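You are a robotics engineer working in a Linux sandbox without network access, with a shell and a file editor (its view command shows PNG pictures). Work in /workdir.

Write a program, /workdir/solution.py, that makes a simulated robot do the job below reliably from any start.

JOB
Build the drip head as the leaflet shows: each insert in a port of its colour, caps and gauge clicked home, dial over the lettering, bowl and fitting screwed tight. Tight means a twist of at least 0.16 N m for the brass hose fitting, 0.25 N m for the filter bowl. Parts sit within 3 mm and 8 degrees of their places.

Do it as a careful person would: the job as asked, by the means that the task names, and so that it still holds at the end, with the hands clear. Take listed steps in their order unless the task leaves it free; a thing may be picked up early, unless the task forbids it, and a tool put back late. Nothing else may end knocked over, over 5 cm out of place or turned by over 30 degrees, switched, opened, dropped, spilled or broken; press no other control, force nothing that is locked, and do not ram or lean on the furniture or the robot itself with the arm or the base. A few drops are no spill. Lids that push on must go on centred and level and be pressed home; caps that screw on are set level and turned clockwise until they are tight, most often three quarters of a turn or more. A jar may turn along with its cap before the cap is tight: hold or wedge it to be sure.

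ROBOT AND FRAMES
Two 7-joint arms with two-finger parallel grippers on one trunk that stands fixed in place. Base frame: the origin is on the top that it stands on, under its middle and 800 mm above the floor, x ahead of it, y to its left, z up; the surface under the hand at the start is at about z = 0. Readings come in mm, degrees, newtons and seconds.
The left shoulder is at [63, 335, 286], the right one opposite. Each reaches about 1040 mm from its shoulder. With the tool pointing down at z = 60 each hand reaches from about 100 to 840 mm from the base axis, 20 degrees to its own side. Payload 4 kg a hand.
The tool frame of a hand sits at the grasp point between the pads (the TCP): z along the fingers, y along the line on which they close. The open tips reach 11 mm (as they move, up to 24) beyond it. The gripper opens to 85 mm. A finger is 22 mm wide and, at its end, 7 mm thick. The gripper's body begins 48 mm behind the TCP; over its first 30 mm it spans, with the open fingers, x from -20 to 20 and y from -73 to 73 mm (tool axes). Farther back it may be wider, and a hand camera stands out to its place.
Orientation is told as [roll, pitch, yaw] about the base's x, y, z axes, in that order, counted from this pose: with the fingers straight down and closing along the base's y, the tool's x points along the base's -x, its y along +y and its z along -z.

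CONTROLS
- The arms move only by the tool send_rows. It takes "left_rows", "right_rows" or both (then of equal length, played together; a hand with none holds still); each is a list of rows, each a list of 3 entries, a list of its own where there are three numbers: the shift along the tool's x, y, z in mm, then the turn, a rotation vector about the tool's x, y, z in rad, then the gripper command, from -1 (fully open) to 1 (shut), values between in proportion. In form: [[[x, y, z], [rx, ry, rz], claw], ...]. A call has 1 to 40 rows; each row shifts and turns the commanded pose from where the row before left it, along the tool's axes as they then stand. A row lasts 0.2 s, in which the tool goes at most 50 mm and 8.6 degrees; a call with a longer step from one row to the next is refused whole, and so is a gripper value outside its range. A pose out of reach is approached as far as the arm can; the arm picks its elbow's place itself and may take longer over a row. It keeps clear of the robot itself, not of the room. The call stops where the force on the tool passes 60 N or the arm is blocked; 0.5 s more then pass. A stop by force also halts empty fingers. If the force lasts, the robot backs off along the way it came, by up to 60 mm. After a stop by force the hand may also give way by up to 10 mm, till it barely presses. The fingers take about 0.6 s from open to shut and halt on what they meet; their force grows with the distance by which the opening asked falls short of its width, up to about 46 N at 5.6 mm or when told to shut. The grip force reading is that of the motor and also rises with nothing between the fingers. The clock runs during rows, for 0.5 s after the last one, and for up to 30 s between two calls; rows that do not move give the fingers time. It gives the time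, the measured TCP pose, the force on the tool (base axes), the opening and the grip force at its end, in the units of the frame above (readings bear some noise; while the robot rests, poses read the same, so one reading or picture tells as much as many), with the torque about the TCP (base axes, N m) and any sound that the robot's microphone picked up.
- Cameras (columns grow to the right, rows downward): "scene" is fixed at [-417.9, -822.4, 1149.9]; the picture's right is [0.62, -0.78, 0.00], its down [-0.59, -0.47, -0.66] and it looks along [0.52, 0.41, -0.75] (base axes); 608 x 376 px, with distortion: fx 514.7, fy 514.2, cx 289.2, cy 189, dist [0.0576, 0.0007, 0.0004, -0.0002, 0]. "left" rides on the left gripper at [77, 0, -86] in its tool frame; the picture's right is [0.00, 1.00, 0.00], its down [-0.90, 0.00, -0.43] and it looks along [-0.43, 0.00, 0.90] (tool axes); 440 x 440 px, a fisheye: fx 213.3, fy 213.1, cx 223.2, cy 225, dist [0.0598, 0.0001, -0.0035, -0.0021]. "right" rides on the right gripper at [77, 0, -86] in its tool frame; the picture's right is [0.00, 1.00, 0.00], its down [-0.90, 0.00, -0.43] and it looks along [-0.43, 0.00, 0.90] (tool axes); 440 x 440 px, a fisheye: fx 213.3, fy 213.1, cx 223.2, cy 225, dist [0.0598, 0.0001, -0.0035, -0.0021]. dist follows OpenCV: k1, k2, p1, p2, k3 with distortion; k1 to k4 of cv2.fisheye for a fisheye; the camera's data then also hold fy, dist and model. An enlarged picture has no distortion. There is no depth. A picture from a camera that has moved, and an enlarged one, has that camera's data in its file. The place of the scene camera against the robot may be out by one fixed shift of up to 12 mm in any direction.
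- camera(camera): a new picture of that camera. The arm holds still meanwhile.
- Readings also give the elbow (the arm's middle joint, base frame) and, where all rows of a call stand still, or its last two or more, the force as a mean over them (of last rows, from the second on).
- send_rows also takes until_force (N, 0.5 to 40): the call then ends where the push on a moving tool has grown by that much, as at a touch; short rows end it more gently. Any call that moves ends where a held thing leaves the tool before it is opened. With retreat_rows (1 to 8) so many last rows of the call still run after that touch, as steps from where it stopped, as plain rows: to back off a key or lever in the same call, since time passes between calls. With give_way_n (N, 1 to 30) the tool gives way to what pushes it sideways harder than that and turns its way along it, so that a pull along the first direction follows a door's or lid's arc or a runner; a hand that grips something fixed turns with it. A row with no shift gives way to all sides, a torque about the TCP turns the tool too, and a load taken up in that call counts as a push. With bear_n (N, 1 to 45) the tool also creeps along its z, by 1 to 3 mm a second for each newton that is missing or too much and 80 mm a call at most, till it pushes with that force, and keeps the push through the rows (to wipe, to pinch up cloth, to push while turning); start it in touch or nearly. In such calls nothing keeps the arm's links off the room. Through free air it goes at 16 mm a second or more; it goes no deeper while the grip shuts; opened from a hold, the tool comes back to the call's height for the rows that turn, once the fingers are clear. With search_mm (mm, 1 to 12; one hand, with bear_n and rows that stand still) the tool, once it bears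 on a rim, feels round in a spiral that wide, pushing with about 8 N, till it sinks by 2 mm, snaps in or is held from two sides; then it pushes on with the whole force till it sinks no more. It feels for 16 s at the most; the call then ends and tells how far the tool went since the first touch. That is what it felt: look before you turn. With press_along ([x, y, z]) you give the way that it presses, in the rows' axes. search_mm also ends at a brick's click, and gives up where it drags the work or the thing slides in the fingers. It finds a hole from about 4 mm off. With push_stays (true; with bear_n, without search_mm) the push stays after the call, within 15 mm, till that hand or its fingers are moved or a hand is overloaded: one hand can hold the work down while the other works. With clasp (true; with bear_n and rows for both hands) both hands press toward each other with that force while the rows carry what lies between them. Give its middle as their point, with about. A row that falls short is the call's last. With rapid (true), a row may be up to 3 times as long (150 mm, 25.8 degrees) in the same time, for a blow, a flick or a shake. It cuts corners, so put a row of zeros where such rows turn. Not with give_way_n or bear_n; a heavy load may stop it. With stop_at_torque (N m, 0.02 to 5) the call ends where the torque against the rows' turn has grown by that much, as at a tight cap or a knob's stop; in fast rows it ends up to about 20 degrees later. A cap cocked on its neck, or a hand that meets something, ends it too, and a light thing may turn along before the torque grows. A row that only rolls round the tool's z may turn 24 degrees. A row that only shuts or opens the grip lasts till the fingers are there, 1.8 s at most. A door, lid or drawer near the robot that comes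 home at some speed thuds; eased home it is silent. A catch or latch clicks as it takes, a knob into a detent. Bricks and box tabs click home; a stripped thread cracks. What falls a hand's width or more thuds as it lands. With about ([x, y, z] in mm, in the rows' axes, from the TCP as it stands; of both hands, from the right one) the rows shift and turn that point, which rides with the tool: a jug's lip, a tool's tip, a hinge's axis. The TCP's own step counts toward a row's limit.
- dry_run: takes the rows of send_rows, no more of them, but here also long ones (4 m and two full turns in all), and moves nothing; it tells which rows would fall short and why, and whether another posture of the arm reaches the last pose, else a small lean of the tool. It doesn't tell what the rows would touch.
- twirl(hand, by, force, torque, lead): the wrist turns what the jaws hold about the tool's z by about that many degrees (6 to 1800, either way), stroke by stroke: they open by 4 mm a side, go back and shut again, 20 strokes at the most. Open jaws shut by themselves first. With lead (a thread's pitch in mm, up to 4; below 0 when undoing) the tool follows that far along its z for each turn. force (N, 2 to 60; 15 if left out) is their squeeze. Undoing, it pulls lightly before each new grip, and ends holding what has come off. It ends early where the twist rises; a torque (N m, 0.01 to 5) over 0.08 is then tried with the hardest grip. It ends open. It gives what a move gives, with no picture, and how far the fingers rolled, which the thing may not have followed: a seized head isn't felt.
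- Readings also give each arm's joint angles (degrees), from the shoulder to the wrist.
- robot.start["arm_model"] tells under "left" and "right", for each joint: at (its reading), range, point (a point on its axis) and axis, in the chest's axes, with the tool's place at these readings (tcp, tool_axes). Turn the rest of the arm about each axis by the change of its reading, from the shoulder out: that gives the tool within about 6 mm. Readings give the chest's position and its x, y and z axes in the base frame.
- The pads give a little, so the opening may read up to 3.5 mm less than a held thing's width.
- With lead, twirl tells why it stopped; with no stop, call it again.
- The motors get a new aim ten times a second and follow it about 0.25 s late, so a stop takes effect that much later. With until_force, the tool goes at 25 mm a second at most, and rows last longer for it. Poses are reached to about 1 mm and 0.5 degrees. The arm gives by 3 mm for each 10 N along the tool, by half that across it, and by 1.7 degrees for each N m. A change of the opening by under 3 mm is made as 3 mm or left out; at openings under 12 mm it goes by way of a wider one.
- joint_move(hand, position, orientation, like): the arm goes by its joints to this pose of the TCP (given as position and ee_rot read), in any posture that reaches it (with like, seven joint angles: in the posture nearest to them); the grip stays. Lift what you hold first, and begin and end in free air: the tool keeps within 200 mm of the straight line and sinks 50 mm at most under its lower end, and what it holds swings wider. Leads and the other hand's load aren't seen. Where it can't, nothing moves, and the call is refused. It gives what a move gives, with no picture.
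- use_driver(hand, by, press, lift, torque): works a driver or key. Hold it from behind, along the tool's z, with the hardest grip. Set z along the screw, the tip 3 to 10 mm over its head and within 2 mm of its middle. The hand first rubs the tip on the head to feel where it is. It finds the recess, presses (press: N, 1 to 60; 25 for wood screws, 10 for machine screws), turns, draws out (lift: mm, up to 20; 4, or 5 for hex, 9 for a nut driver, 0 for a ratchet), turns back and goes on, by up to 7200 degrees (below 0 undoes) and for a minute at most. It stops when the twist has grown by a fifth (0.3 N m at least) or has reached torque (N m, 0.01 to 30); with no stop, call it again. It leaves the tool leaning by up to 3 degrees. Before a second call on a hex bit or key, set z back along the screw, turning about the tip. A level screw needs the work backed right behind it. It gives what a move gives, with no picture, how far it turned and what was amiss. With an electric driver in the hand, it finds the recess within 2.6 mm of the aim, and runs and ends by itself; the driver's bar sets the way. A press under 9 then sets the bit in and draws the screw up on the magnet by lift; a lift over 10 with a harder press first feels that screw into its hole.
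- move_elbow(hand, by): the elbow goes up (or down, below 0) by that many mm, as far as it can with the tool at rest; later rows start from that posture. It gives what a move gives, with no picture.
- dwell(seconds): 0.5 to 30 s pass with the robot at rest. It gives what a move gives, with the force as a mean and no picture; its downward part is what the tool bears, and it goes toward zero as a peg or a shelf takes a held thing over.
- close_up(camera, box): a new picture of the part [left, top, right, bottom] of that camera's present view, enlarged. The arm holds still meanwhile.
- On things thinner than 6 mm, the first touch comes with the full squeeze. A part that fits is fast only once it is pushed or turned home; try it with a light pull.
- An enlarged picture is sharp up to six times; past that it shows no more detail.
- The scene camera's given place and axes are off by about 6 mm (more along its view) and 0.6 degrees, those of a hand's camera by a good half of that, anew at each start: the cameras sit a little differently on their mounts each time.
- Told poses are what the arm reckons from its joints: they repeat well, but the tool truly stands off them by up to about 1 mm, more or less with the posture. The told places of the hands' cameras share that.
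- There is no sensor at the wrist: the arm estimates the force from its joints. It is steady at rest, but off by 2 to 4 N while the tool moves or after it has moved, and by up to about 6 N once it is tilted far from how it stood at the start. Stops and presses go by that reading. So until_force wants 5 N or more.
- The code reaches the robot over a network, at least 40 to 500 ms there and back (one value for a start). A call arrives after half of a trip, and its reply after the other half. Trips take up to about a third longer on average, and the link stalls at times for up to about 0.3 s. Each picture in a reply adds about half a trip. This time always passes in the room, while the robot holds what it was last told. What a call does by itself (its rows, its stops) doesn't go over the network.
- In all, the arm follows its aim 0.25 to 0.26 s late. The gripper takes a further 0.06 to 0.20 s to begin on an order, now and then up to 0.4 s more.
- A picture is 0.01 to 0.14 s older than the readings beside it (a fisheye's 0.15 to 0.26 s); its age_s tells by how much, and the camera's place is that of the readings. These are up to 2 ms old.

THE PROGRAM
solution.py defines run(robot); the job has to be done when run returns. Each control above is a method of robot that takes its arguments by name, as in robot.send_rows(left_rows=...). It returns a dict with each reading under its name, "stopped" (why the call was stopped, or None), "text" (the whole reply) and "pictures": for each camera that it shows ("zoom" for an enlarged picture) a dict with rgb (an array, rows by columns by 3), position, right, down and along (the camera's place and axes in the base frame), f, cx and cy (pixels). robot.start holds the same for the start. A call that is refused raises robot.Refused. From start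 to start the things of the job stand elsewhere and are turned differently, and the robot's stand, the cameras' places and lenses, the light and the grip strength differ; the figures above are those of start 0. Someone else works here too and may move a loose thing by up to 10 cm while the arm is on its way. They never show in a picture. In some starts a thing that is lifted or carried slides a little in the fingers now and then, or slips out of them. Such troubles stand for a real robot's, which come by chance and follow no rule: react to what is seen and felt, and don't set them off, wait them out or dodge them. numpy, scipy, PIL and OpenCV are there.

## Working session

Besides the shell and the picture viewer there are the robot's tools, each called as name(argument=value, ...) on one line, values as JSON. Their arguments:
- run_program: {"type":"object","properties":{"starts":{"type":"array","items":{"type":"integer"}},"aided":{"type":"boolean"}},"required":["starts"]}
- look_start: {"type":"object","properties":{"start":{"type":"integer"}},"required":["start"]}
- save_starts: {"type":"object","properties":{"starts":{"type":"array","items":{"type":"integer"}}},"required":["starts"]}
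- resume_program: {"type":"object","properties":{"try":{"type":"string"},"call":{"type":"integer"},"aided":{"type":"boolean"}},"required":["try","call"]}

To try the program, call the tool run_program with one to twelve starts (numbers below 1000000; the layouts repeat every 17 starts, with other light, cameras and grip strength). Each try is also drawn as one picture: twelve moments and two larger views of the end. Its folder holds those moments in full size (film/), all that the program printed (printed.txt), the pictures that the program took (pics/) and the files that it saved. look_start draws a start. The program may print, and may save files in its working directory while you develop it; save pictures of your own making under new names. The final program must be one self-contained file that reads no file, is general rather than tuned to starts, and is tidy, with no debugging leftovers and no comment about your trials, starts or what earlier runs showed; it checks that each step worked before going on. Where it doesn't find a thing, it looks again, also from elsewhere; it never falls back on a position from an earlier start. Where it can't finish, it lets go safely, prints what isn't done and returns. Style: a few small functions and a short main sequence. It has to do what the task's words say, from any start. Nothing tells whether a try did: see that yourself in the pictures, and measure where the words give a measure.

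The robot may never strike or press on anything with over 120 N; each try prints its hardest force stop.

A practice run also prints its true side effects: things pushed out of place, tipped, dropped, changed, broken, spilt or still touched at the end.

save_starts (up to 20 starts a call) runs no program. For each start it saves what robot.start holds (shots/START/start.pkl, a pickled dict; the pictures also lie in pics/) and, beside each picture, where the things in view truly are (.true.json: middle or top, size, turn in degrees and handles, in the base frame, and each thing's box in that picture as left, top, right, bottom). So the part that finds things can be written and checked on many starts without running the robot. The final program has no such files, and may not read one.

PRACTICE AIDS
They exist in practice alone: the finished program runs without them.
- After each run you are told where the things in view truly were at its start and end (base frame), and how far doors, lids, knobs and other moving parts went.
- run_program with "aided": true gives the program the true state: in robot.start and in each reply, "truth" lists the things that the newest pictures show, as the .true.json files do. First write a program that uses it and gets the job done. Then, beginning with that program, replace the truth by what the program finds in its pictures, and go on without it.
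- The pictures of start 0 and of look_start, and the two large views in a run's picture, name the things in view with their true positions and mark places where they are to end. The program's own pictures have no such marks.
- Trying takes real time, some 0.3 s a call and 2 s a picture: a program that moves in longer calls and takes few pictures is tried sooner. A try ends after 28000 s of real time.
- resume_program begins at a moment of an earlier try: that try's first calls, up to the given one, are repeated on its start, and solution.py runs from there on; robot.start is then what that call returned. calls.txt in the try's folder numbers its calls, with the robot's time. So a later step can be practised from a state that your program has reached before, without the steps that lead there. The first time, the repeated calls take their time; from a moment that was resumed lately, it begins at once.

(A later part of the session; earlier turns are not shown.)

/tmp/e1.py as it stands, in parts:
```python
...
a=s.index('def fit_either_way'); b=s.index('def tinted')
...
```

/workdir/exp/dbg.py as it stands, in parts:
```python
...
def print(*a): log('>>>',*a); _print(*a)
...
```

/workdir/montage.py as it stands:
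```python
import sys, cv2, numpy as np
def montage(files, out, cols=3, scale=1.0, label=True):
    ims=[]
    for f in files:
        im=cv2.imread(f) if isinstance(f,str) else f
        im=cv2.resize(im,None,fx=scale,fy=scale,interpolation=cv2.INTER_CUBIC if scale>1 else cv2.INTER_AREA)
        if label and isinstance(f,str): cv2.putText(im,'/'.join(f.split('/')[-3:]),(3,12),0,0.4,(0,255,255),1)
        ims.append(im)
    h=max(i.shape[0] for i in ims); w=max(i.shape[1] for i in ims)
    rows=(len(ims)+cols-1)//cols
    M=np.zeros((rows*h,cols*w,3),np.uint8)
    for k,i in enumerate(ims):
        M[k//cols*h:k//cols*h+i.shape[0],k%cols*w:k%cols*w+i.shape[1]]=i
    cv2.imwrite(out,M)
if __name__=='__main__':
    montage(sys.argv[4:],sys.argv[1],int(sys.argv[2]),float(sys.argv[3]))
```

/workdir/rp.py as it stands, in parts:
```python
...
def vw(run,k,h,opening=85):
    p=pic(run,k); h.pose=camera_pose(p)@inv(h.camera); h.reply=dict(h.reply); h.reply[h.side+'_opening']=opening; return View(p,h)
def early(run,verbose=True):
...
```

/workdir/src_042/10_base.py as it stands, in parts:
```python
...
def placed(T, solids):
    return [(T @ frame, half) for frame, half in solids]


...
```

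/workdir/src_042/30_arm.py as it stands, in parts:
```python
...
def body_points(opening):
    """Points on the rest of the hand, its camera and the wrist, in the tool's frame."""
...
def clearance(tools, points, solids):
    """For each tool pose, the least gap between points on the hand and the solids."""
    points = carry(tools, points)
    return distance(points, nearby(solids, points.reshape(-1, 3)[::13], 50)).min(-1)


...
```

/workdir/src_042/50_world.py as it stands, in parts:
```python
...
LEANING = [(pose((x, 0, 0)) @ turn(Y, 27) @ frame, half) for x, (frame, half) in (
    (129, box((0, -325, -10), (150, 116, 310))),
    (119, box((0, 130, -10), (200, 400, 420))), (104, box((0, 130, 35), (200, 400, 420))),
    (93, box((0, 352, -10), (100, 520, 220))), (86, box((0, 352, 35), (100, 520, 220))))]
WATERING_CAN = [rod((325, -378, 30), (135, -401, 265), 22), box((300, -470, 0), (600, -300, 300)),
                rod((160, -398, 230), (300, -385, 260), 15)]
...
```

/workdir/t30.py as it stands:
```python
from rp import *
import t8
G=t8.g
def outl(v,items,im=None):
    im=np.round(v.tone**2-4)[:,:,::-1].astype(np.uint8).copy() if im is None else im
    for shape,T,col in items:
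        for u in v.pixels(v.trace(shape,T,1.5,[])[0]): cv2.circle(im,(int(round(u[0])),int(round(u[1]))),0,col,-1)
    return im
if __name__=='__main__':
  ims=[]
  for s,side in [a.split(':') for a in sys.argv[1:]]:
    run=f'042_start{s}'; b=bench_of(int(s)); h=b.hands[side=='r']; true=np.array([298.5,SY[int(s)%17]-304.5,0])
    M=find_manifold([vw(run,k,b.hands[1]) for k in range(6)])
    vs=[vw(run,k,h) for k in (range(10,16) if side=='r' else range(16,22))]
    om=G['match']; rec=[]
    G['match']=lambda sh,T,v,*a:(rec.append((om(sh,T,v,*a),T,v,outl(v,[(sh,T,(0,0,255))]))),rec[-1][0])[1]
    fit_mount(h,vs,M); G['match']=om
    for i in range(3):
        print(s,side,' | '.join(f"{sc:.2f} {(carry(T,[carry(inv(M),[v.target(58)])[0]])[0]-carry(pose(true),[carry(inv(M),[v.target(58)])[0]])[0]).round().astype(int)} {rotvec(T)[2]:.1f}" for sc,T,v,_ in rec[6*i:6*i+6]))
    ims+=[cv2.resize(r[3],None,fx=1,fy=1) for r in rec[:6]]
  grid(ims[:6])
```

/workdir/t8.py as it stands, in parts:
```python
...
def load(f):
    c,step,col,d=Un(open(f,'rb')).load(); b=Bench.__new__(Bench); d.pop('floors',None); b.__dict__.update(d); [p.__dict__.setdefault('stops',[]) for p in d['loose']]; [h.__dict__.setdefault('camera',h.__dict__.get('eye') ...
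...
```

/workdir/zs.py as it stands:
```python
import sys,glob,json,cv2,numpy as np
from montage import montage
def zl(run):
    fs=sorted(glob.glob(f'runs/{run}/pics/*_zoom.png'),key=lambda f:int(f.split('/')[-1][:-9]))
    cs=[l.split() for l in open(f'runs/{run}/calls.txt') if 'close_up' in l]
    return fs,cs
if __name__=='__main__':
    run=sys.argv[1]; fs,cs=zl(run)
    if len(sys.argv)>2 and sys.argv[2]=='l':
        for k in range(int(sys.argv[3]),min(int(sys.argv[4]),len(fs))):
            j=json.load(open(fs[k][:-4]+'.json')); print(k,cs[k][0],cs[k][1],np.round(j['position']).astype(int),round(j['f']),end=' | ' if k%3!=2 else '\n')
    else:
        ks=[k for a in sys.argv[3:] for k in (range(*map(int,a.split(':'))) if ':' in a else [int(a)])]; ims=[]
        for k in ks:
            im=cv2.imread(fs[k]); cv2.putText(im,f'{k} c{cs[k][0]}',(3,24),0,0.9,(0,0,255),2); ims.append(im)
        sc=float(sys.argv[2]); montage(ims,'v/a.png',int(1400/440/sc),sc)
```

```bash
cd /workdir && python3 - <<'E'
from zs import *
fs,cs=zl('042_start33')
print(len(fs))
ks=[k for k in range(len(fs)) if 1500<float(cs[k][1])<2200]
for k in ks:
    j=json.load(open(fs[k][:-4]+'.json')); print(k,cs[k][0],cs[k][1],np.round(j['position']).astype(int),round(j['f']),end=' | ' if k%3!=2 else '\n')
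E
ls runs/042_start33/pics | sed 's/[0-9]*_//' | sort | uniq -c
```

```text
800
123 650 1504.5 [ 350 -642  185] 894 | 124 659 1520.9 [ 207 -619  146] 557 | 125 665 1531.2 [ 184 -660  158] 747
126 668 1535.8 [ 234 -573  231] 515 | 127 677 1549.2 [ 356 -710  140] 824 | 128 680 1557.0 [ 433 -490  256] 621
129 683 1564.2 [ 346 -618  256] 616 | 130 688 1577.6 [ 384 -668  180] 854 | 131 692 1585.2 [ 254 -381  295] 914
132 697 1599.2 [ 347 -436  295] 912 | 133 700 1604.8 [ 292 -529  295] 902 | 134 703 1610.5 [ 198 -474  295] 914
135 707 1626.0 [ 373 -478  366] 486 | 136 712 1638.5 [ 464 -541  365] 481 | 137 715 1644.2 [ 403 -630  365] 480
138 718 1649.8 [ 312 -568  366] 481 | 139 721 1671.3 [ 331 -476  174] 832 | 140 730 1687.5 [ 274 -562  185] 562
141 737 1698.7 [ 272 -585  211] 794 | 142 740 1703.0 [ 272 -534  230] 624 | 143 748 1717.5 [ 190 -635  194] 874
144 758 1739.1 [ 348 -599  157] 692 | 145 767 1752.5 [ 193 -657  197] 870 | 146 774 1768.1 [ 274 -532  139] 567
147 781 1779.3 [ 272 -576  151] 775 | 148 784 1783.8 [ 273 -484  231] 622 | 149 796 1808.2 [ 329 -162  210] 855
150 799 1817.3 [ 181 -108  180] 901 | 151 807 1832.2 [ 220 -209  141] 766 | 152 818 1857.3 [220  11 181] 862
153 827 1874.7 [ 404 -590  161] 498 | 154 832 1883.5 [ 431 -615  183] 667 | 155 835 1887.7 [ 390 -546  230] 515
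156 846 1915.8 [ 382 -750   79] 992 | 157 851 1925.5 [ 432 -492  255] 611 | 158 854 1932.7 [ 345 -619  255] 616
159 860 1954.4 [ 386 -669  179] 854 | 160 868 1969.7 [ 425 -397  160] 519 | 161 874 1980.0 [ 460 -380  177] 696
162 877 1984.3 [ 379 -402  230] 496 | 163 887 2001.9 [250 -58 415] 353 | 164 888 2002.3 [250 -58 415] 509
165 889 2002.7 [250 -58 415] 472 | 166 892 2006.8 [ 320 -158  415] 217 | 167 893 2007.2 [ 320 -158  415] 463
168 894 2007.5 [ 320 -158  415] 511 | 169 897 2011.6 [ 250 -258  415] 352 | 170 898 2012.0 [ 250 -258  415] 509
171 899 2012.3 [ 250 -258  415] 472 | 172 902 2016.3 [ 320 -358  415] 217 | 173 903 2016.7 [ 320 -358  415] 463
174 904 2017.2 [ 320 -358  415] 511 | 175 907 2021.2 [ 249 -458  415] 352 | 176 908 2021.5 [ 249 -458  415] 504
177 909 2021.9 [ 249 -458  415] 468 | 178 912 2026.0 [ 320 -558  415] 217 | 179 913 2026.3 [ 319 -558  415] 463
180 914 2026.7 [ 320 -558  415] 510 | 181 917 2030.8 [ 249 -658  415] 352 | 182 918 2031.1 [ 249 -658  415] 504
183 919 2031.5 [ 249 -658  415] 474 | 184 922 2035.5 [ 320 -758  415] 217 | 185 923 2035.9 [ 320 -758  415] 463
186 924 2036.3 [ 320 -758  415] 510 | 187 927 2040.3 [ 249 -858  415] 352 | 188 928 2040.7 [ 249 -858  415] 504
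189 929 2041.0 [ 249 -858  415] 468 | 190 934 2052.0 [316  39 419] 219 | 191 935 2052.3 [316  39 419] 463
192 936 2052.7 [316  39 419] 501 | 193 939 2056.7 [251 140 417] 356 | 194 940 2057.1 [252 140 417] 503
195 941 2057.5 [251 140 417] 462 | 196 944 2061.5 [322 240 417] 218 | 197 945 2061.9 [322 240 417] 463
198 946 2062.3 [322 240 417] 502 | 199 949 2098.3 [ 205 -107  198] 851 | 200 952 2104.4 [280   9 257] 652
201 955 2111.6 [138 -50 257] 651 | 202 960 2129.1 [ 287 -338  295] 821 | 203 963 2134.7 [ 391 -368  294] 811
204 966 2140.3 [ 360 -473  295] 815 | 205 969 2146.0 [ 256 -443  294] 810 | 206 974 2163.1 [235  50 366] 417
207 977 2168.7 [280 -50 367] 416 | 208 983 2190.2 [178 -92 365] 413 | 209 986 2195.8 [136   8 365] 413
      1 left.json
      1 left.png
      1 right.json
      1 right.png
      1 scene.json
      1 scene.png
    800 zoom.json
    800 zoom.png
```

```bash
cd /workdir && python3 zs.py 042_start33 0.62 123:140 && sed -n 648,722p runs/042_start33/calls.txt | awk '{printf "%s:%s:%s ", $1,$2,substr($4,1,4)}'
```

```text
648:1497.9:dry_ 649:1504.2:send 650:1504.5:clos 651:1506.1:send 652:1507.2:send 653:1508.4:send 654:1511.7:send 655:1512.9:send 656:1514.8:send 657:1515.2:dry_ 658:1520.7:send 659:1520.9:clos 660:1523.5:send 661:1524.6:send 662:1527.6:send 663:1528.8:send 664:1530.9:send 665:1531.2:clos 666:1531.6:dry_ 667:1535.5:send 668:1535.8:clos 669:1538.6:send 670:1539.5:send 671:1540.5:send 672:1541.5:send 673:1543.2:send 674:1544.8:dry_ 675:1545.0:dry_ 676:1549.0:send 677:1549.2:clos 678:1549.8:dry_ 679:1556.7:send 680:1557.0:clos 681:1557.4:dry_ 682:1564.0:send 683:1564.2:clos 684:1565.9:dry_ 685:1566.2:dry_ 686:1575.4:send 687:1577.2:send 688:1577.6:clos 689:1579.5:send 690:1579.8:dry_ 691:1585.0:send 692:1585.2:clos 693:1585.6:dry_ 694:1593.8:send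 695:1594.0:dry_ 696:1599.0:send 697:1599.2:clos 698:1599.7:dry_ 699:1604.6:send 700:1604.8:clos 701:1605.3:dry_ 702:1610.2:send 703:1610.5:clos 704:1615.3:dry_ 705:1624.1:send 706:1625.8:send 707:1626.0:clos 708:1626.5:dry_ 709:1633.0:send 710:1633.3:dry_ 711:1638.2:send 712:1638.5:clos 713:1639.0:dry_ 714:1644.0:send 715:1644.2:clos 716:1644.6:dry_ 717:1649.6:send 718:1649.8:clos 719:1664.1:dry_ 720:1671.0:send 721:1671.3:clos 722:1672.8:send 
```

View /workdir/v/a.png

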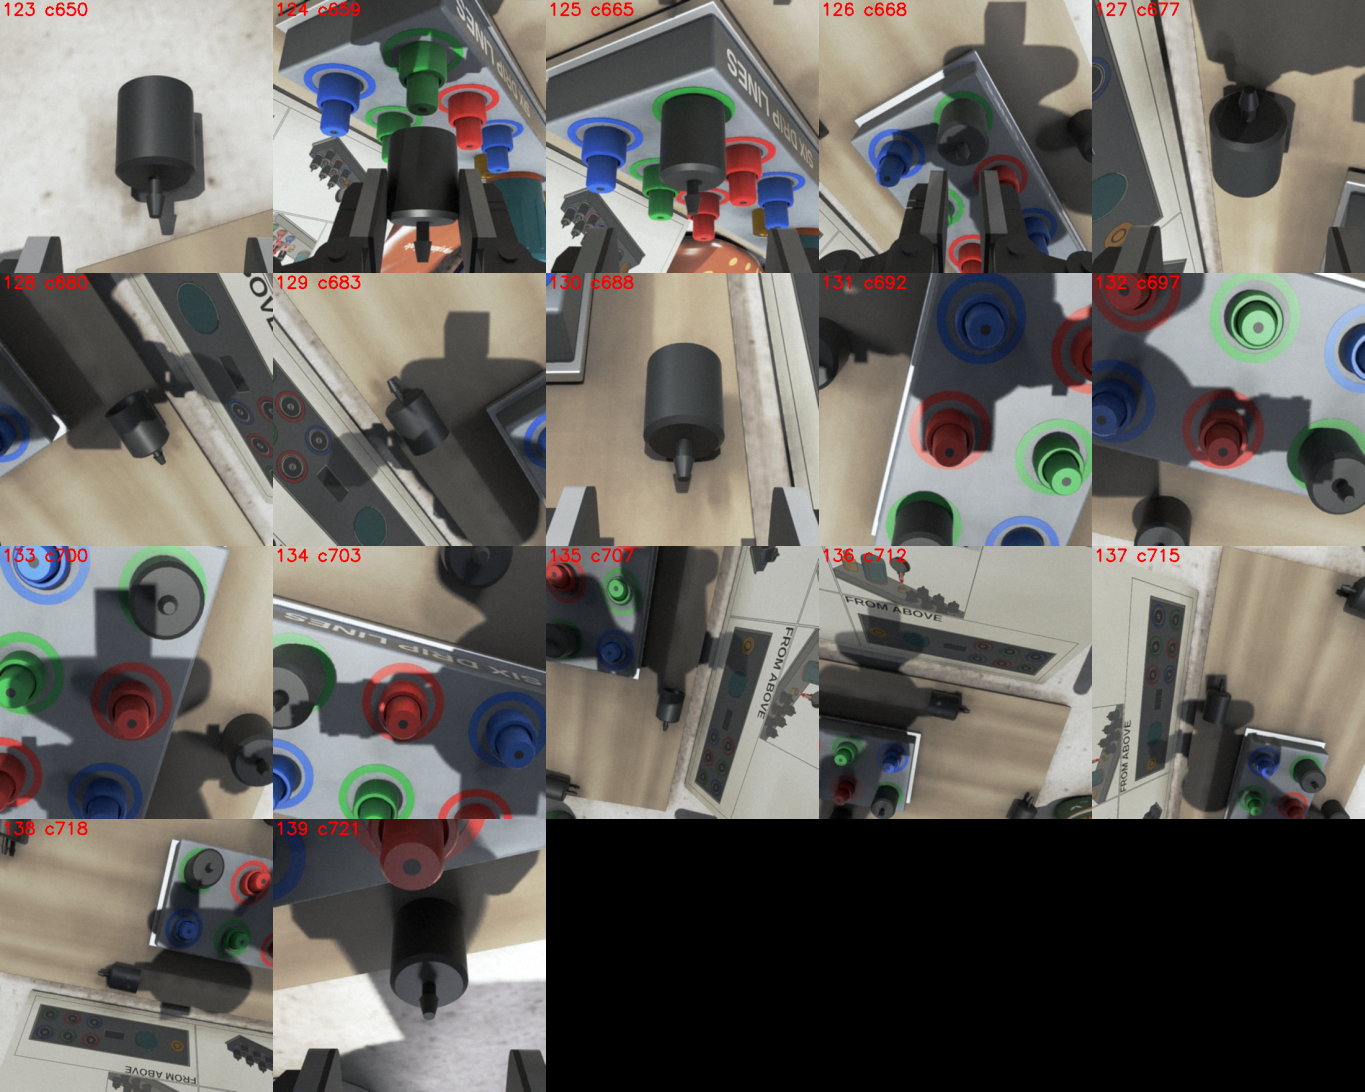

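```bash
cd /workdir && python3 zs.py 042_start33 0.62 149:163 && sed -n 796,890p runs/042_start33/calls.txt | awk '{printf "%s:%s:%s ", $1,$2,substr($4,1,4)}'; python3 - <<'E'
from t30 import *
b=early('042_start33',False); h=b.hands[1]
for k in (127,130,153,154,156,159):
    v=vw('042_start33',k,h); T=h.pose; w=T[:3,3]-310*T[:3,2]
    print(k,T[:3,3],'z',T[:3,2].round(2),'y',T[:3,1].round(2),'wrist',w,'gap body',[round(clearance(T[None],body_points(42),s)[0]) for s in (placed(b.origin,WATERING_CAN),placed(b.origin,LEANING))])
E
```

```text
796:1808.2:clos 797:1810.5:dry_ 798:1817.0:send 799:1817.3:clos 800:1818.9:send 801:1820.0:send 802:1823.4:send 803:1824.8:send 804:1826.7:send 805:1827.0:dry_ 806:1831.9:send 807:1832.2:clos 808:1833.9:send 809:1835.0:send 810:1836.2:send 811:1838.1:send 812:1839.4:send 813:1841.6:send 814:1842.6:dry_ 815:1849.3:send 816:1849.6:dry_ 817:1857.0:send 818:1857.3:clos 819:1858.9:send 820:1860.0:send 821:1861.2:send 822:1864.5:send 823:1865.9:send 824:1867.9:send 825:1868.2:dry_ 826:1874.5:send 827:1874.7:clos 828:1877.2:send 829:1879.9:send 830:1881.1:send 831:1883.2:send 832:1883.5:clos 833:1883.9:dry_ 834:1887.5:send 835:1887.7:clos 836:1890.6:send 837:1891.8:send 838:1893.0:send 839:1893.9:send 840:1894.9:send 841:1895.8:send 842:1896.8:send 843:1898.5:send 844:1908.6:dry_ 845:1915.5:send 846:1915.8:clos 847:1916.3:dry_ 848:1916.6:dry_ 849:1916.9:dry_ 850:1925.2:send 851:1925.5:clos 852:1925.9:dry_ 853:1932.4:send 854:1932.7:clos 855:1942.5:dry_ 856:1942.9:dry_ 857:1943.2:dry_ 858:1952.3:send 859:1954.1:send 860:1954.4:clos 861:1956.1:send 862:1957.3:send 863:1960.6:send 864:1961.8:send 865:1963.6:send 866:1963.9:dry_ 867:1969.4:send 868:1969.7:clos 869:1972.3:send 870:1973.5:send 871:1976.4:send 872:1977.6:send 873:1979.7:send 874:1980.0:clos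 875:1980.5:dry_ 876:1984.0:send 877:1984.3:clos 878:1987.2:send 879:1988.2:send 880:1989.2:send 881:1990.1:send 882:1991.9:send 883:1993.2:send 884:1994.8:send 885:1995.1:dry_ 886:2001.7:send 887:2001.9:clos 888:2002.3:clos 889:2002.7:clos 890:2003.1:dry_ 127 [ 367.6 -600.4  105. ] z [ 0.2  0.5 -0.8] y [-1.   0.  -0.3] wrist [ 294.6 -752.7  365. ] gap body [1000, 1000]
130 [ 385.1 -631.7   70.5] z [ 0.   0.9 -0.5] y [ 1. -0.  0.] wrist [ 376.8 -900.   225.6] gap body [15, 21]
153 [ 327.2 -512.   124.5] z [-0.3  0.3 -0.9] y [-0.7 -0.7  0. ] wrist [ 435.  -621.6  393.7] gap body [1000, 1000]
154 [ 354.2 -537.3  145.6] z [-0.3  0.3 -0.9] y [-0.7 -0.7 -0. ] wrist [ 461.7 -645.6  415.4] gap body [1000, 1000]
156 [ 386.  -634.5   81.8] z [ 0.   0.8 -0.7] y [-1.  0.  0.] wrist [ 378.2 -870.8  282.4] gap body [1000, 27]
159 [ 385.8 -633.5   69.6] z [ 0.   0.9 -0.5] y [ 1. -0. -0.] wrist [ 380.6 -901.6  225.3] gap body [13, 19]
```

View /workdir/v/a.png

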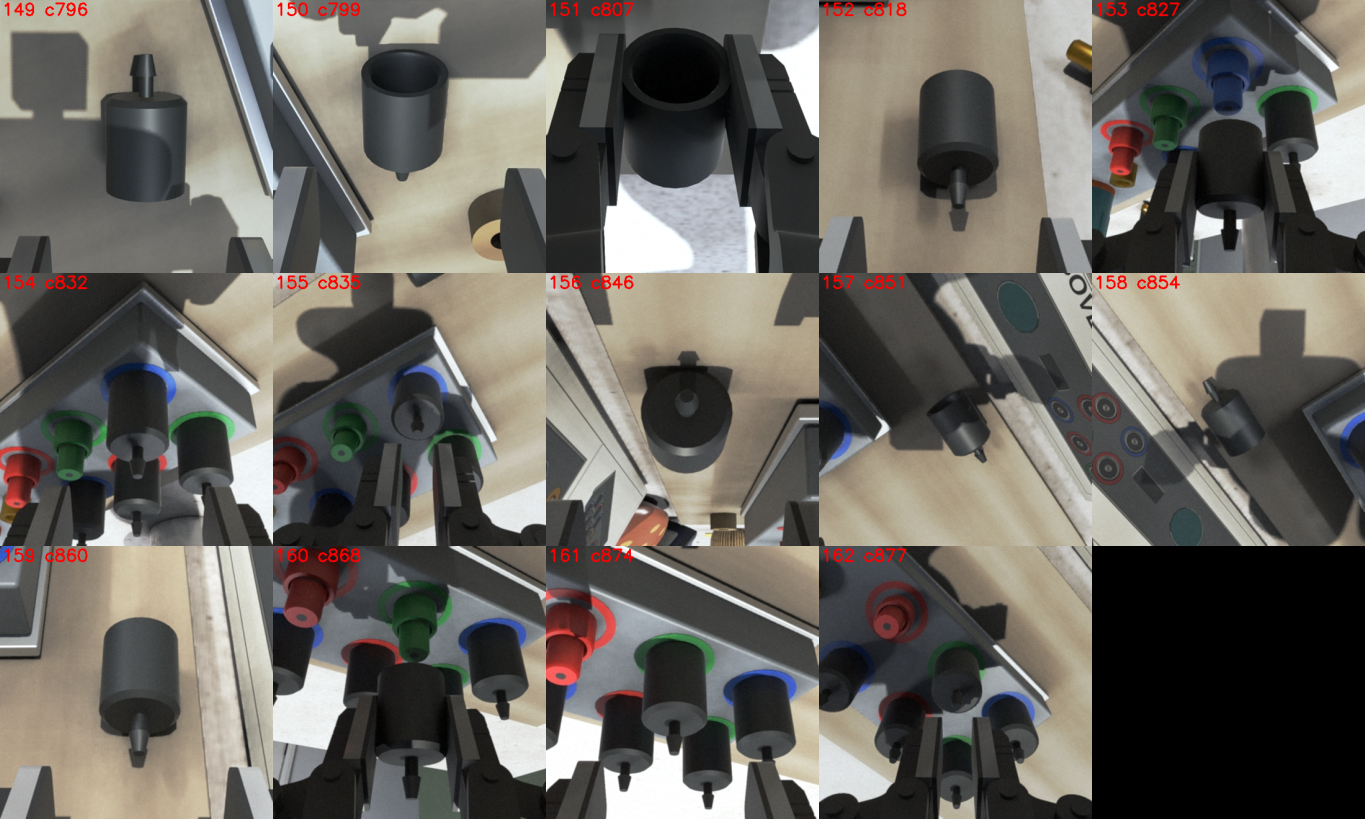

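```bash
cd /workdir && python3 zs.py 042_start33 l 42 123; python3 zs.py 042_start33 0.45 95:123
```

```text
42 121 260.1 [221 -55 201] 739 | 43 128 275.4 [ 354 -337  212] 568 | 44 134 283.2 [ 354 -337  267] 593
45 139 300.6 [ 236 -239  296] 795 | 46 142 306.2 [ 342 -220  296] 795 | 47 145 312.0 [ 362 -326  296] 795
48 148 317.6 [ 256 -347  296] 795 | 49 151 324.6 [ 303 -358  222] 627 | 50 162 344.0 [ 233 -239  297] 795
51 165 349.6 [ 340 -218  297] 803 | 52 168 355.2 [ 361 -324  297] 803 | 53 171 360.9 [ 255 -346  297] 803
54 174 367.9 [ 260 -347  208] 515 | 55 245 472.1 [ 234 -239  297] 803 | 56 248 477.7 [ 340 -218  297] 803
57 251 483.4 [ 362 -324  297] 803 | 58 254 489.0 [ 256 -346  297] 803 | 59 257 503.4 [247 106 197] 1243
60 266 518.0 [ 298 -135  205] 902 | 61 272 526.6 [ 297 -135  248] 1160 | 62 275 542.3 [103 -14 198] 805
63 278 556.6 [ 96 -14 198] 804 | 64 287 575.9 [246 -98 181] 646 | 65 303 606.6 [268 -35 198] 724
66 306 612.1 [260 -60 210] 763 | 67 315 629.8 [218  44  57] 653 | 68 324 646.0 [ 168 -112  191] 690
69 331 658.3 [ 279 -288  210] 449 | 70 338 668.3 [ 280 -290  244] 629 | 71 343 683.0 [ 305 -587  182] 543
72 351 698.6 [ 318 -138  221] 577 | 73 364 815.2 [ 241 -231  235] 786 | 74 373 830.3 [ 300 -342  252] 675
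75 380 840.5 [ 300 -333  290] 945 | 76 386 861.5 [298 -49 241] 651 | 77 395 877.7 [ 300 -207  286] 440
78 401 888.6 [ 298 -206  286] 602 | 79 404 893.3 [ 297 -458  229] 707 | 80 412 910.1 [ 299 -206  250] 625
81 423 1028.2 [ 289 -658  211] 1260 | 82 432 1042.9 [ 274 -585  204] 903 | 83 437 1050.6 [ 272 -581  249] 1176
84 442 1063.5 [  54 -717  181] 1127 | 85 451 1079.8 [ 272 -550  190] 850 | 86 458 1089.9 [ 272 -560  233] 1143
87 461 1100.0 [ 359 -516  196] 1129 | 88 470 1116.3 [ 366 -408  189] 842 | 89 477 1126.6 [ 378 -407  233] 1143
90 480 1138.2 [  40 -606  197] 1131 | 91 488 1156.7 [ 401 -508  204] 877 | 92 493 1164.6 [ 400 -507  248] 1178
93 496 1171.4 [ 417 -638  211] 1011 | 94 505 1187.1 [ 378 -512  204] 735 | 95 512 1197.6 [ 378 -511  249] 894
96 515 1206.2 [ 403 -635  194] 1010 | 97 529 1228.8 [ 286 -340  296] 815 | 98 532 1234.4 [ 391 -369  295] 811
99 535 1240.2 [ 360 -474  296] 820 | 100 538 1245.8 [ 256 -443  296] 812 | 101 544 1267.7 [ 257 -444  227] 518
102 555 1287.9 [ 355 -558  364] 515 | 103 558 1293.5 [ 431 -637  365] 518 | 104 561 1299.2 [ 352 -712  365] 518
105 564 1304.8 [ 277 -633  366] 520 | 106 568 1321.3 [ 351 -594  210] 1116 | 107 577 1336.2 [ 378 -352  204] 757
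108 584 1346.4 [ 377 -354  251] 895 | 109 587 1356.7 [  18 -614  130] 850 | 110 590 1366.0 [ 236 -617  256] 689
111 593 1373.2 [  90 -665  257] 690 | 112 596 1379.0 [  91 -628  185] 844 | 113 604 1392.5 [ 151 -637  156] 680
114 612 1407.9 [ 162 -686  197] 894 | 115 624 1433.0 [ 266 -430  295] 1026 | 116 629 1445.5 [ 350 -500  296] 1026
117 632 1451.1 [ 281 -584  295] 1026 | 118 635 1456.7 [ 197 -514  296] 1026 | 119 638 1469.4 [ 236 -523  367] 462
120 641 1475.0 [ 291 -617  366] 459 | 121 644 1480.7 [ 198 -672  366] 461 | 122 647 1486.3 [ 143 -577  366] 458
```

View /workdir/v/a.png

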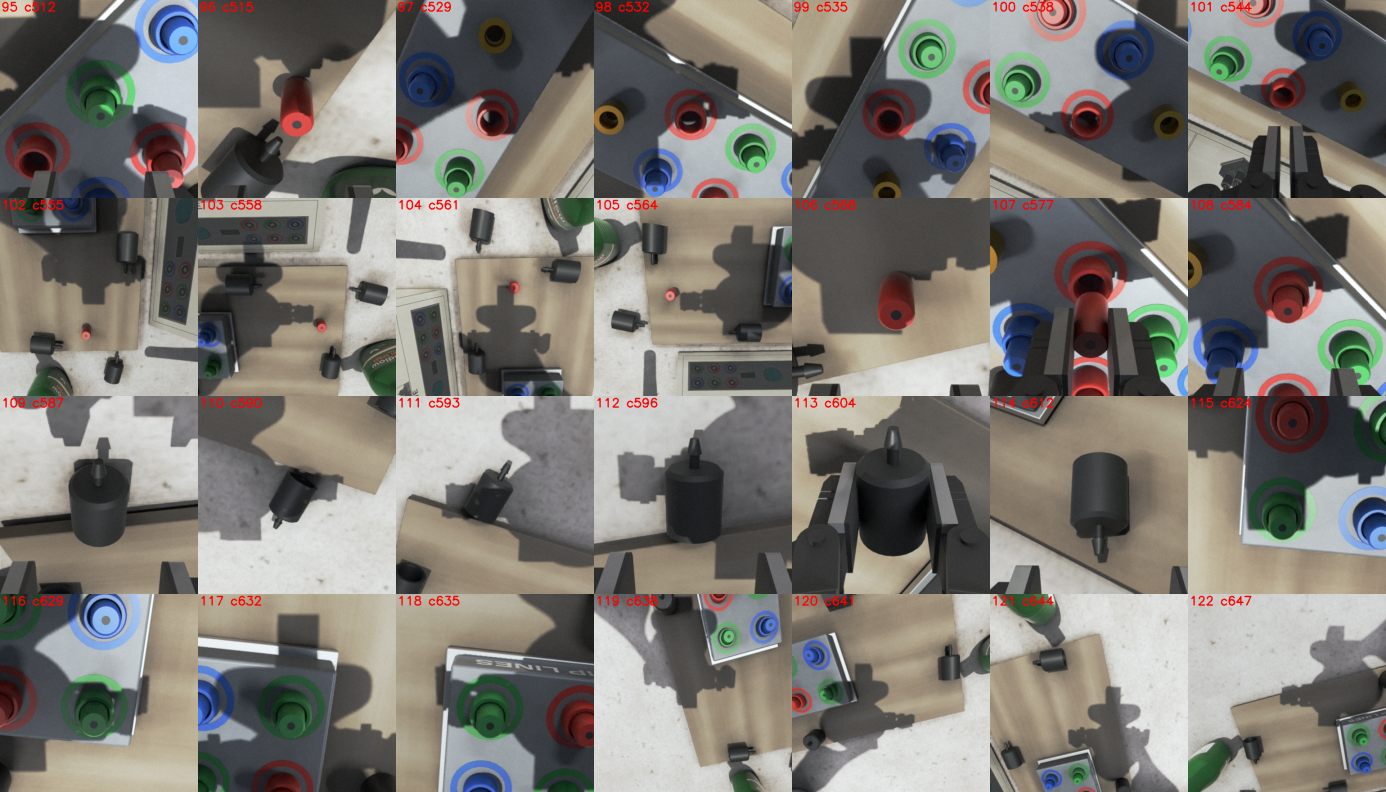

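```bash
cd /workdir && sed -n 515,529p runs/042_start33/calls.txt | awk '{printf "%s:%s:%s ", $1,$2,substr($4,1,4)}'; echo; sed -n 612,624p runs/042_start33/calls.txt | awk '{printf "%s:%s:%s ", $1,$2,substr($4,1,4)}'; echo; grep -h -a "left the tool\|slipped" runs/*/printed.txt | cut -c1-120 | sort | uniq -c; grep -a -h -B3 -A1 "left the tool" runs/0[34]*/log.txt | cut -c1-200 | head -120
```

```text
515:1206.2:clos 516:1207.7:send 517:1208.9:send 518:1210.1:send 519:1213.4:send 520:1214.8:send 521:1216.6:send 522:1216.9:dry_ 523:1218.5:send 524:1219.5:send 525:1220.8:send 526:1223.0:send 527:1223.3:dry_ 528:1228.6:send 529:1228.8:clos 
612:1407.9:clos 613:1409.5:send 614:1412.8:send 615:1414.0:send 616:1415.8:send 617:1416.8:send 618:1418.1:send 619:1420.3:send 620:1420.5:dry_ 621:1425.9:send 622:1426.2:dry_ 623:1432.8:send 624:1433.0:clos 
      1 <run_path>.Trouble: the left arm was stopped: stopped in row 5 (left hand): the held thing left the tool; the commanded 
      1 Not done: the left arm was stopped: stopped in row 4 (left hand): the held thing left the tool; the commanded pose is no
      1 Trying again: the left arm was stopped: stopped in row 12 (left hand): the held thing left the tool; the commanded pose 
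      1 Trying again: the left arm was stopped: stopped in row 5 (left hand): the held thing left the tool; the commanded pose i
      3 Trying again: the left arm was stopped: stopped in row 6 (left hand): the held thing left the tool; the commanded pose i
      1 Trying again: the right arm was stopped: stopped in row 13 (right hand): the held thing left the tool; the commanded pos
      2 Trying again: the right arm was stopped: stopped in row 5 (right hand): the held thing left the tool; the commanded pose
      6 Trying again: the right arm was stopped: stopped in row 6 (right hand): the held thing left the tool; the commanded pose
      1 [143 242s 301r]     ! None stopped in row 4 (left hand): the held thing left the tool; the commanded pose is now the mea
      1 seat pos [298.7 -83.   97. ] aim [298.7 -83.   97. ] rot [0.1 0.  0. ] F [ 1.5 -1.1  2.1] M [0.1  0.35 0.16] op 20.8 gf 
[120 234s 264r]   seated True 1 [55.] err [ 0.4 -0.1  4.6] tilt 7 #3
[123 238s 268r]   refit True [57. 53.] by [-0.1  0.3] at [306.8 111.7] yaw -0.07 #4
[123 238s 268r]   over seal right t8uy-30 dry 0
[138 255s 305r]     ! None stopped in row 6 (right hand): the held thing left the tool; the commanded pose is now the measured one
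[139 257s 307r]   press rightt8uy-30 73.4:2 69.5:5 66.7:7 62.2:8 57.4:9 55.2:13 55.0:20 54.7:30 54.7:39 54.1:48 53.9:53 [-7.  -9.2 52.7] err [ 0.3  0.1 -0. ] tilt 0
--
[133 239s 316r]   feel False went 29.0/30 side [-0.6  0.4  0. ] F [ 0.4 -2.7  2.6]
[139 246s 323r]   refit True [66. 64.] by [0.3 0.1] at [292.5 -78.6] yaw 0.07 #6
[139 246s 323r]   over seal left t8uy135 dry 0
[150 259s 351r]     ! None stopped in row 6 (left hand): the held thing left the tool; the commanded pose is now the measured one
[151 261s 356r]   press leftt8uy135 73.7:2 72.1:7 71.4:17 71.2:27 53.6:4 52.6:12 49.2:7 [-1.5  1.   6.6] err [  3.2   0.7 -13. ] tilt 18
--
[180 307s 405r]   feel False went 30.3/30 side [-0.1  0.2  0. ] F [ 0.8 -2.3  1.9]
[186 314s 415r]   refit True [43. 42.] by [-0.2  0.3] at [305.8 -90.8] yaw -0.67 #11
[186 314s 415r]   over seal left t8dy134 dry 0
[198 327s 450r]     ! None stopped in row 6 (left hand): the held thing left the tool; the commanded pose is now the measured one
[199 329s 451r]   press leftt8dy134 74.2:2 71.3:5 70.1:13 67.4:18 64.5:14 62.8:27 62.5:37 62.3:46 62.2:49 62.2:54 [-0.8  6.6 54. ] err [ 0.1  1.1 -9. ] tilt 17
--
[226 373s 498r]   feel False went 30.3/30 side [-0.2 -0.2  0. ] F [ 0.4 -2.   2.7]
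[232 380s 505r]   refit True [46. 49.] by [-2.3  4.8] at [305.7 -90.8] yaw -0.51 #16
[232 380s 505r]   over seal left t8dy134 dry 0
[243 392s 532r]     ! None stopped in row 5 (left hand): the held thing left the tool; the commanded pose is now the measured one
[244 394s 533r]   press leftt8dy134 73.4:1 68.5:0 63.9:2 63.7:11 63.5:20 62.9:30 62.8:37 62.8:46 62.8:52 [-5.8  5.3 51.8] err [-1.  1. -9.] tilt 17
--
[269 436s 577r]   feel False went 29.3/30 side [ 0.1 -0.7  0. ] F [ 1.3 -1.1  2.1]
[275 443s 587r]   refit True [59. 56.] by [-0.4  0.1] at [292.5 -79.7] yaw -0.85 #21
[275 443s 587r]   over seal left t8uy134 dry 0
[289 459s 628r]     ! None stopped in row 6 (left hand): the held thing left the tool; the commanded pose is now the measured one
[290 461s 630r]   press leftt9uy134 73.3:2 69.5:2 68.3:9 67.7:20 67.6:28 67.3:38 67.2:46 66.0:50 55.0:36 54.9:45 54.9:51 54.8:55 [-4.9  7.3 55.3] err [ 2.2 -3.6 -0. ] tilt 0
--
[448 912s 1711r] red insert [ 212.7 -478.6   27. ] seat right cost 3.4 (#0, dry 0) t30dy-150 > t30dy-165 w14 r7
[449 912s 1712r]   inspect 0.82 moved 1.8 err [ 1.1  0.4 -0. ] tilt 0 #48
[452 918s 1717r]   feel False went 46.3/45 side [-0.1 -0.2  0.1] F [0.7 0.5 0.3]
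[456 923s 1725r]     ! thud stopped in row 6 (right hand): the held thing left the tool; the commanded pose is now the measured one
[456 923s 1725r] >>> Trying again: the right arm was stopped: stopped in row 6 (right hand): the held thing left the tool; the commanded pose is now the measured one.
[471 949s 1749r]   refit True [88. 89. 88. 90. 88. 89. 88. 90.] by [ 0.  -0.3] at [ 273.6 -256.7] yaw 0.01 #49
--
[713 1356s 2261r] cap [ 257.  -377.5   27. ] seat right cost 5.1 (#0, dry 0) t51uy-96 > t40dy-166 w28 r7
[714 1356s 2262r]   inspect 0.67 moved 1.9 err [0.3 0.2 0. ] tilt 90 #86
[718 1363s 2267r]   feel False went 45.4/45 side [ 0.  -0.2 -0.2] F [ 0.1 -0.6  0.6]
[722 1368s 2276r]     ! thud stopped in row 6 (right hand): the held thing left the tool; the commanded pose is now the measured one
[722 1368s 2276r] >>> Trying again: the right arm was stopped: stopped in row 6 (right hand): the held thing left the tool; the commanded pose is now the measured one.
[743 1400s 2309r]   refit True [86. 86. 87. 87. 86. 86. 87. 87.] by [-0.6 -0.1] at [ 273.8 -208. ] yaw -0.58 #87
--
[140 264s 327r]   feel False went 30.2/30 side [0.6 0.7 0. ] F [0.  0.5 1.8]
[146 271s 334r]   refit True [64. 64.] by [-0.1  0.1] at [290.3  23.1] yaw 0.21 #6
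[146 271s 334r]   over seal right t8dy-45 dry 0
[161 286s 371r]     ! None stopped in row 6 (right hand): the held thing left the tool; the commanded pose is now the measured one
[162 288s 373r]   press rightt8dy-45 72.9:2 69.7:4 66.6:8 62.3:10 57.2:11 54.7:15 50.4:18 54.4:34 54.3:43 54.2:49 54.1:55 [-1.7 -5.2 55.3] err [ 1.1  3.4 -2. ] tilt 3
--
[127 246s 290r]   over seal left t0y60 dry 0
[140 258s 309r]   press leftt0y60 73.0:-1 70.1:2 69.3:5 69.2:7 69.0:10 67.9:10 [0.3 1.6 9.6] err [ -0.6   1.5 -13. ] tilt 0
[148 269s 319r]   press leftt0y-30 73.8:2 68.9:1 67.9:2 [ 0.5 -1.8  2.5] err [ -0.6   1.5 -13. ] tilt 0
[157 280s 337r]     ! None stopped in row 4 (left hand): the held thing left the tool; the commanded pose is now the measured one
[158 281s 338r]   press leftt0y60 73.7:1 68.3:1 67.9:6 67.5:12 64.7:14 62.1:14 [ 0.4  1.1 14. ] err [-0.6  1.5 -7. ] tilt 0
[164 290s 345r]   press leftt0y-30 73.1:-0 67.8:-1 63.0:-2 [ 0.  -1.7 -1.9] err [-0.6  1.5 -7. ] tilt 0
[176 304s 365r]     ! None stopped in row 4 (left hand): the held thing left the tool; the commanded pose is now the measured one
[177 306s 366r]   press leftt0y60 74.1:1 68.9:1 63.8:2 61.9:5 61.7:11 61.1:15 56.6:14 [ 0.6  1.8 14.4] err [-1.6  1.5 -2. ] tilt 0
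[187 318s 376r]   press leftt0y-30 73.4:-0 69.2:0 63.8:0 59.0:-0 57.0:-0 [-0.4 -0.2 -0.3] err [-1.6  1.5 -2. ] tilt 0
[204 337s 409r]     ! None stopped in row 5 (left hand): the held thing left the tool; the commanded pose is now the measured one
[205 338s 410r]   press leftt0y60 74.1:-1 69.6:-1 64.2:1 58.9:0 56.6:4 56.4:10 56.2:15 54.7:19 54.6:22 54.5:26 54.5:29 54.4:32 [-0.8  4.5 32.3] err [-1.6  1.5  0. ] tilt 0
[221 356s 446r]     ! None stopped in row 5 (left hand): the held thing left the tool; the commanded pose is now the measured one
[222 357s 447r]   press leftt1y-30 74.1:1 69.0:0 64.0:1 59.0:0 55.2:4 55.1:7 55.0:12 54.9:16 54.9:20 54.8:24 54.8:28 54.8:31 54.7:35 [-2.1  3.5 34.8] err [-1.6  1.5  0. ] tilt 0
--
[161 273s 329r]   press leftt0y105 74.7:1 69.8:-1 64.4:1 64.2:3 64.1:6 [1.  0.  5.6] err [ 0.5 -0.3 -8. ] tilt 1
[171 285s 345r]   press leftt0y-165 74.1:1 69.1:-1 64.4:-0 63.6:9 60.8:13 58.4:12 [-0.3  1.1 12.4] err [ 0.5 -0.3 -3. ] tilt 1
[178 294s 354r]   press leftt0y105 73.2:1 68.8:2 62.8:-0 58.9:-0 [-0.8 -1.2 -0.1] err [ 0.5 -0.3 -3. ] tilt 1
[195 311s 385r]     ! None stopped in row 4 (left hand): the held thing left the tool; the commanded pose is now the measured one
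[196 312s 386r]   press leftt0y-165 74.0:0 68.7:1 64.1:0 58.7:0 58.5:9 55.5:14 55.3:18 55.3:19 55.2:23 55.1:27 55.0:29 55.1:32 [-2.2  3.2 32.2] err [ 0.5 -0.3 -0. ] tilt 0
[214 330s 420r]     ! None stopped in row 4 (left hand): the held thing left the tool; the commanded pose is now the measured one
[215 332s 421r]   press leftt1y105 74.3:-0 69.0:1 64.0:0 59.5:1 55.6:3 55.5:8 55.4:12 55.3:15 55.2:19 55.2:23 55.1:24 55.1:28 54.9:32 [-1.1  3.  31.5] err [ 0.5 -0.3 -0. ] tilt 0
--
[789 1437s 2268r]   refit True [82. 82.] by [-0.   0.4] at [ 328.2 -197.2] yaw -0.12 #96
[789 1437s 2268r]   over cap right t8dy-120 dry 0
[796 1446s 2284r]     ! snap None
[797 1447s 2287r]     ! None stopped in row 5 (right hand): the held thing left the tool; the commanded pose is now the measured one
[798 1448s 2288r]   press rightt8dy-120 83.2:3 82.5:12 82.1:24 82.0:37 81.9:50 80.3:60 [-2.9 -2.8 60.1] err [-0.4  0.1 -0.5] tilt 0
--
[122 212s 258r]   refit True [50. 50.] by [ 0.2 -0.7] at [298.9 -84.1] yaw 0.22 #4
[122 212s 258r]   over seal left t0y120 dry 0
[132 220s 268r]   press leftt0y120 74.7:2 69.8:1 67.6:2 [-0.6 -0.5  1.5] err [ -2.1  -2.1 -13. ] tilt 19
[142 232s 285r]     ! None stopped in row 4 (left hand): the held thing left the tool; the commanded pose is now the measured one
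[143 234s 286r]   press leftt1y30 73.4:3 71.2:4 71.3:12 70.9:18 70.7:24 [ 0.   1.9 23.9] err [ -2.1  -2.1 -13. ] tilt 16
[149 242s 297r]   press leftt0y120 74.1:4 69.7:5 63.8:6 [-2.1 -0.6  5.5] err [ -3.1  -3.1 -13. ] tilt 23
[158 253s 311r]   press leftt1y30 74.3:2 72.3:10 71.8:16 70.8:27 [-2.4  2.3 26.8] err [ -3.1  -4.1 -13. ] tilt 18
[164 261s 321r]   press leftt0y120 73.6:3 69.6:2 64.9:4 [-0.5 -1.   4. ] err [ -2.1  -3.1 -12. ] tilt 23
[174 273s 337r]     ! None stopped in row 5 (left hand): the held thing left the tool; the commanded pose is now the measured one
[175 274s 338r]   press leftt0y30 74.5:1 71.7:7 70.8:13 70.5:22 70.2:32 [-2.2  5.1 32.1] err [ -2.1  -3.1 -12. ] tilt 18
[181 283s 348r]   press leftt0y120 74.4:1 70.0:6 64.7:5 [-3.3 -2.   4.9] err [ -1.1  -3.1 -12. ] tilt 22
[192 295s 366r]     ! None stopped in row 5 (left hand): the held thing left the tool; the commanded pose is now the measured one
[193 296s 367r]   press leftt0y30 74.3:1 71.5:5 70.6:13 70.1:22 69.7:32 69.3:36 [-3.9  3.4 36. ] err [ -1.1  -2.1 -11. ] tilt 19
[205 310s 389r]     ! None stopped in row 3 (left hand): the held thing left the tool; the commanded pose is now the measured one
[206 311s 391r]   press leftt1y121 74.0:-0 71.7:8 70.8:12 68.8:19 68.2:28 68.0:32 63.3:32 [ 1.7  5.1 32.1] err [ -0.1  -1.1 -10. ] tilt 5
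--
[127 275s 398r]   over seal left t0y-30 dry 1
[137 286s 411r]   press leftt0y-29 75.0:2 74.0:8 68.3:8 [0.7 2.9 8. ] err [  0.    0.2 -13. ] tilt 0
[145 298s 421r]   press leftt0y60 73.8:0 68.7:-0 68.6:0 [-0.2 -0.3  0.4] err [  0.    0.2 -13. ] tilt 0
[156 312s 443r]     ! None stopped in row 4 (left hand): the held thing left the tool; the commanded pose is now the measured one
[157 313s 444r]   press leftt0y-30 73.9:-2 68.8:-1 68.4:4 68.0:11 67.0:17 65.4:18 62.2:17 [-1.6  1.6 17.4] err [ 0.   0.2 -7. ] tilt 1
[164 324s 452r]   press leftt0y60 74.4:-1 68.8:-1 64.3:0 63.1:1 [-1.2  0.8  0.6] err [ 0.   0.2 -7. ] tilt 1
[175 338s 473r]     ! None stopped in row 3 (left hand): the held thing left the tool; the commanded pose is now the measured one
[176 340s 474r]   press leftt1y-29 73.8:1 69.4:1 63.9:1 62.2:5 62.1:11 62.0:17 59.2:18 56.8:16 [-0.6  2.2 16.2] err [ 0.   0.2 -1. ] tilt 1
[183 350s 482r]   press leftt0y60 73.4:-1 68.5:-0 63.5:-0 58.6:-0 [ 0.4  0.6 -0.3] err [ 0.   0.2 -1. ] tilt 1
[199 369s 515r]     ! None stopped in row 4 (left hand): the held thing left the tool; the commanded pose is now the measured one
[200 371s 516r]   press leftt1y-29 73.2:-1 68.0:-1 62.6:-1 58.4:0 56.6:6 56.6:10 56.4:15 55.5:18 55.1:21 55.1:24 55.0:26 54.9:28 54.8:31 [-0.3  5.9 30.8] err [ 0.   0.2 -0. ] tilt 0
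[222 396s 567r]     ! None stopped in row 5 (left hand): the held thing left the tool; the commanded pose is now the measured one
[223 398s 568r]   press leftt1y60 73.4:-0 68.7:-1 63.8:-2 58.5:-2 55.4:1 55.3:3 55.3:6 55.2:9 55.1:11 55.1:14 55.1:17 55.0:19 55.0:22 54.9:24 54.9:26 54.9:28 54.8:31 54.8:34 [-1.3  5.5 33.6] err [ 0. 
--
[128 256s 372r]   over seal right t0y120 dry 0
[138 265s 384r]   press rightt0y120 73.6:2 70.0:2 68.9:4 68.6:5 [-1.9  0.6  5.3] err [  1.  -3. -12.] tilt 20
[146 276s 396r]   press rightt0y30 74.2:-0 69.6:2 67.8:4 [ 0.8 -1.5  3.5] err [  1.  -4. -12.] tilt 21
[157 289s 416r]     ! None stopped in row 4 (right hand): the held thing left the tool; the commanded pose is now the measured one
[158 291s 417r]   press rightt0y120 73.7:-1 70.4:2 68.5:10 67.7:16 67.4:21 67.2:28 [-1.4 -3.  28.2] err [  2.  -3. -12.] tilt 23
[165 300s 429r]   press rightt0y30 74.1:-0 70.3:2 64.4:3 62.6:2 [-0.2 -0.6  2.3] err [  1.  -5. -12.] tilt 24
[174 311s 446r]     ! None stopped in row 5 (right hand): the held thing left the tool; the commanded pose is now the measured one
[175 312s 447r]   press rightt0y120 73.0:-0 70.1:3 69.3:11 68.8:20 68.5:25 68.1:32 [-6.  -5.6 31.5] err [  1.  -4. -12.] tilt 24
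[182 322s 458r]   press rightt0y30 74.3:0 69.4:1 64.5:0 62.3:1 [-0.7  0.6  1. ] err [  1.  -5. -12.] tilt 24
[191 332s 475r]     ! None stopped in row 5 (right hand): the held thing left the tool; the commanded pose is now the measured one
[192 334s 476r]   press rightt0y120 73.8:0 70.2:3 69.1:11 68.6:20 68.1:28 67.8:34 [-4.4 -5.2 34.5] err [  1.  -4. -12.] tilt 24
[201 345s 489r]   press rightt0y30 73.2:1 69.3:0 63.9:2 62.7:1 [-1.8  0.9  0.8] err [  1.  -4. -12.] tilt 24
```

```bash
cd /workdir && cat runs/042_start38/printed.txt | cut -c1-140 | uniq -c; ls runs/042_start38/film; python3 - <<'E'
import cv2,glob,numpy as np
fs=sorted(glob.glob('runs/042_start38/film/*.png')); print(cv2.imread(fs[0]).shape)
ims=[cv2.imread(f) for f in fs]; h,w=ims[0].shape[:2]
ims=[cv2.resize(i[:,w//2:],(340,420)) for i in ims]
cv2.imwrite('v/a.png',np.vstack([np.hstack(ims[i:i+4]) for i in (0,4,8)]))
E
```

```text
      1 Trying again: the fingers did not close on the strainer.
      1 Trying again: the fitting is not to be seen in its seat.
      8 Trying again: no loose fitting is to be seen.
      1 Trying again: the fingers did not close on the cap.
      1 Trying again: neither hand gets at the cap.
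00_0s.png
01_96s.png
02_163s.png
03_380s.png
04_583s.png
05_1029s.png
06_1273s.png
07_1752s.png
08_2153s.png
09_2969s.png
10_3470s.png
11_3969s.png
(400, 640, 3)
```

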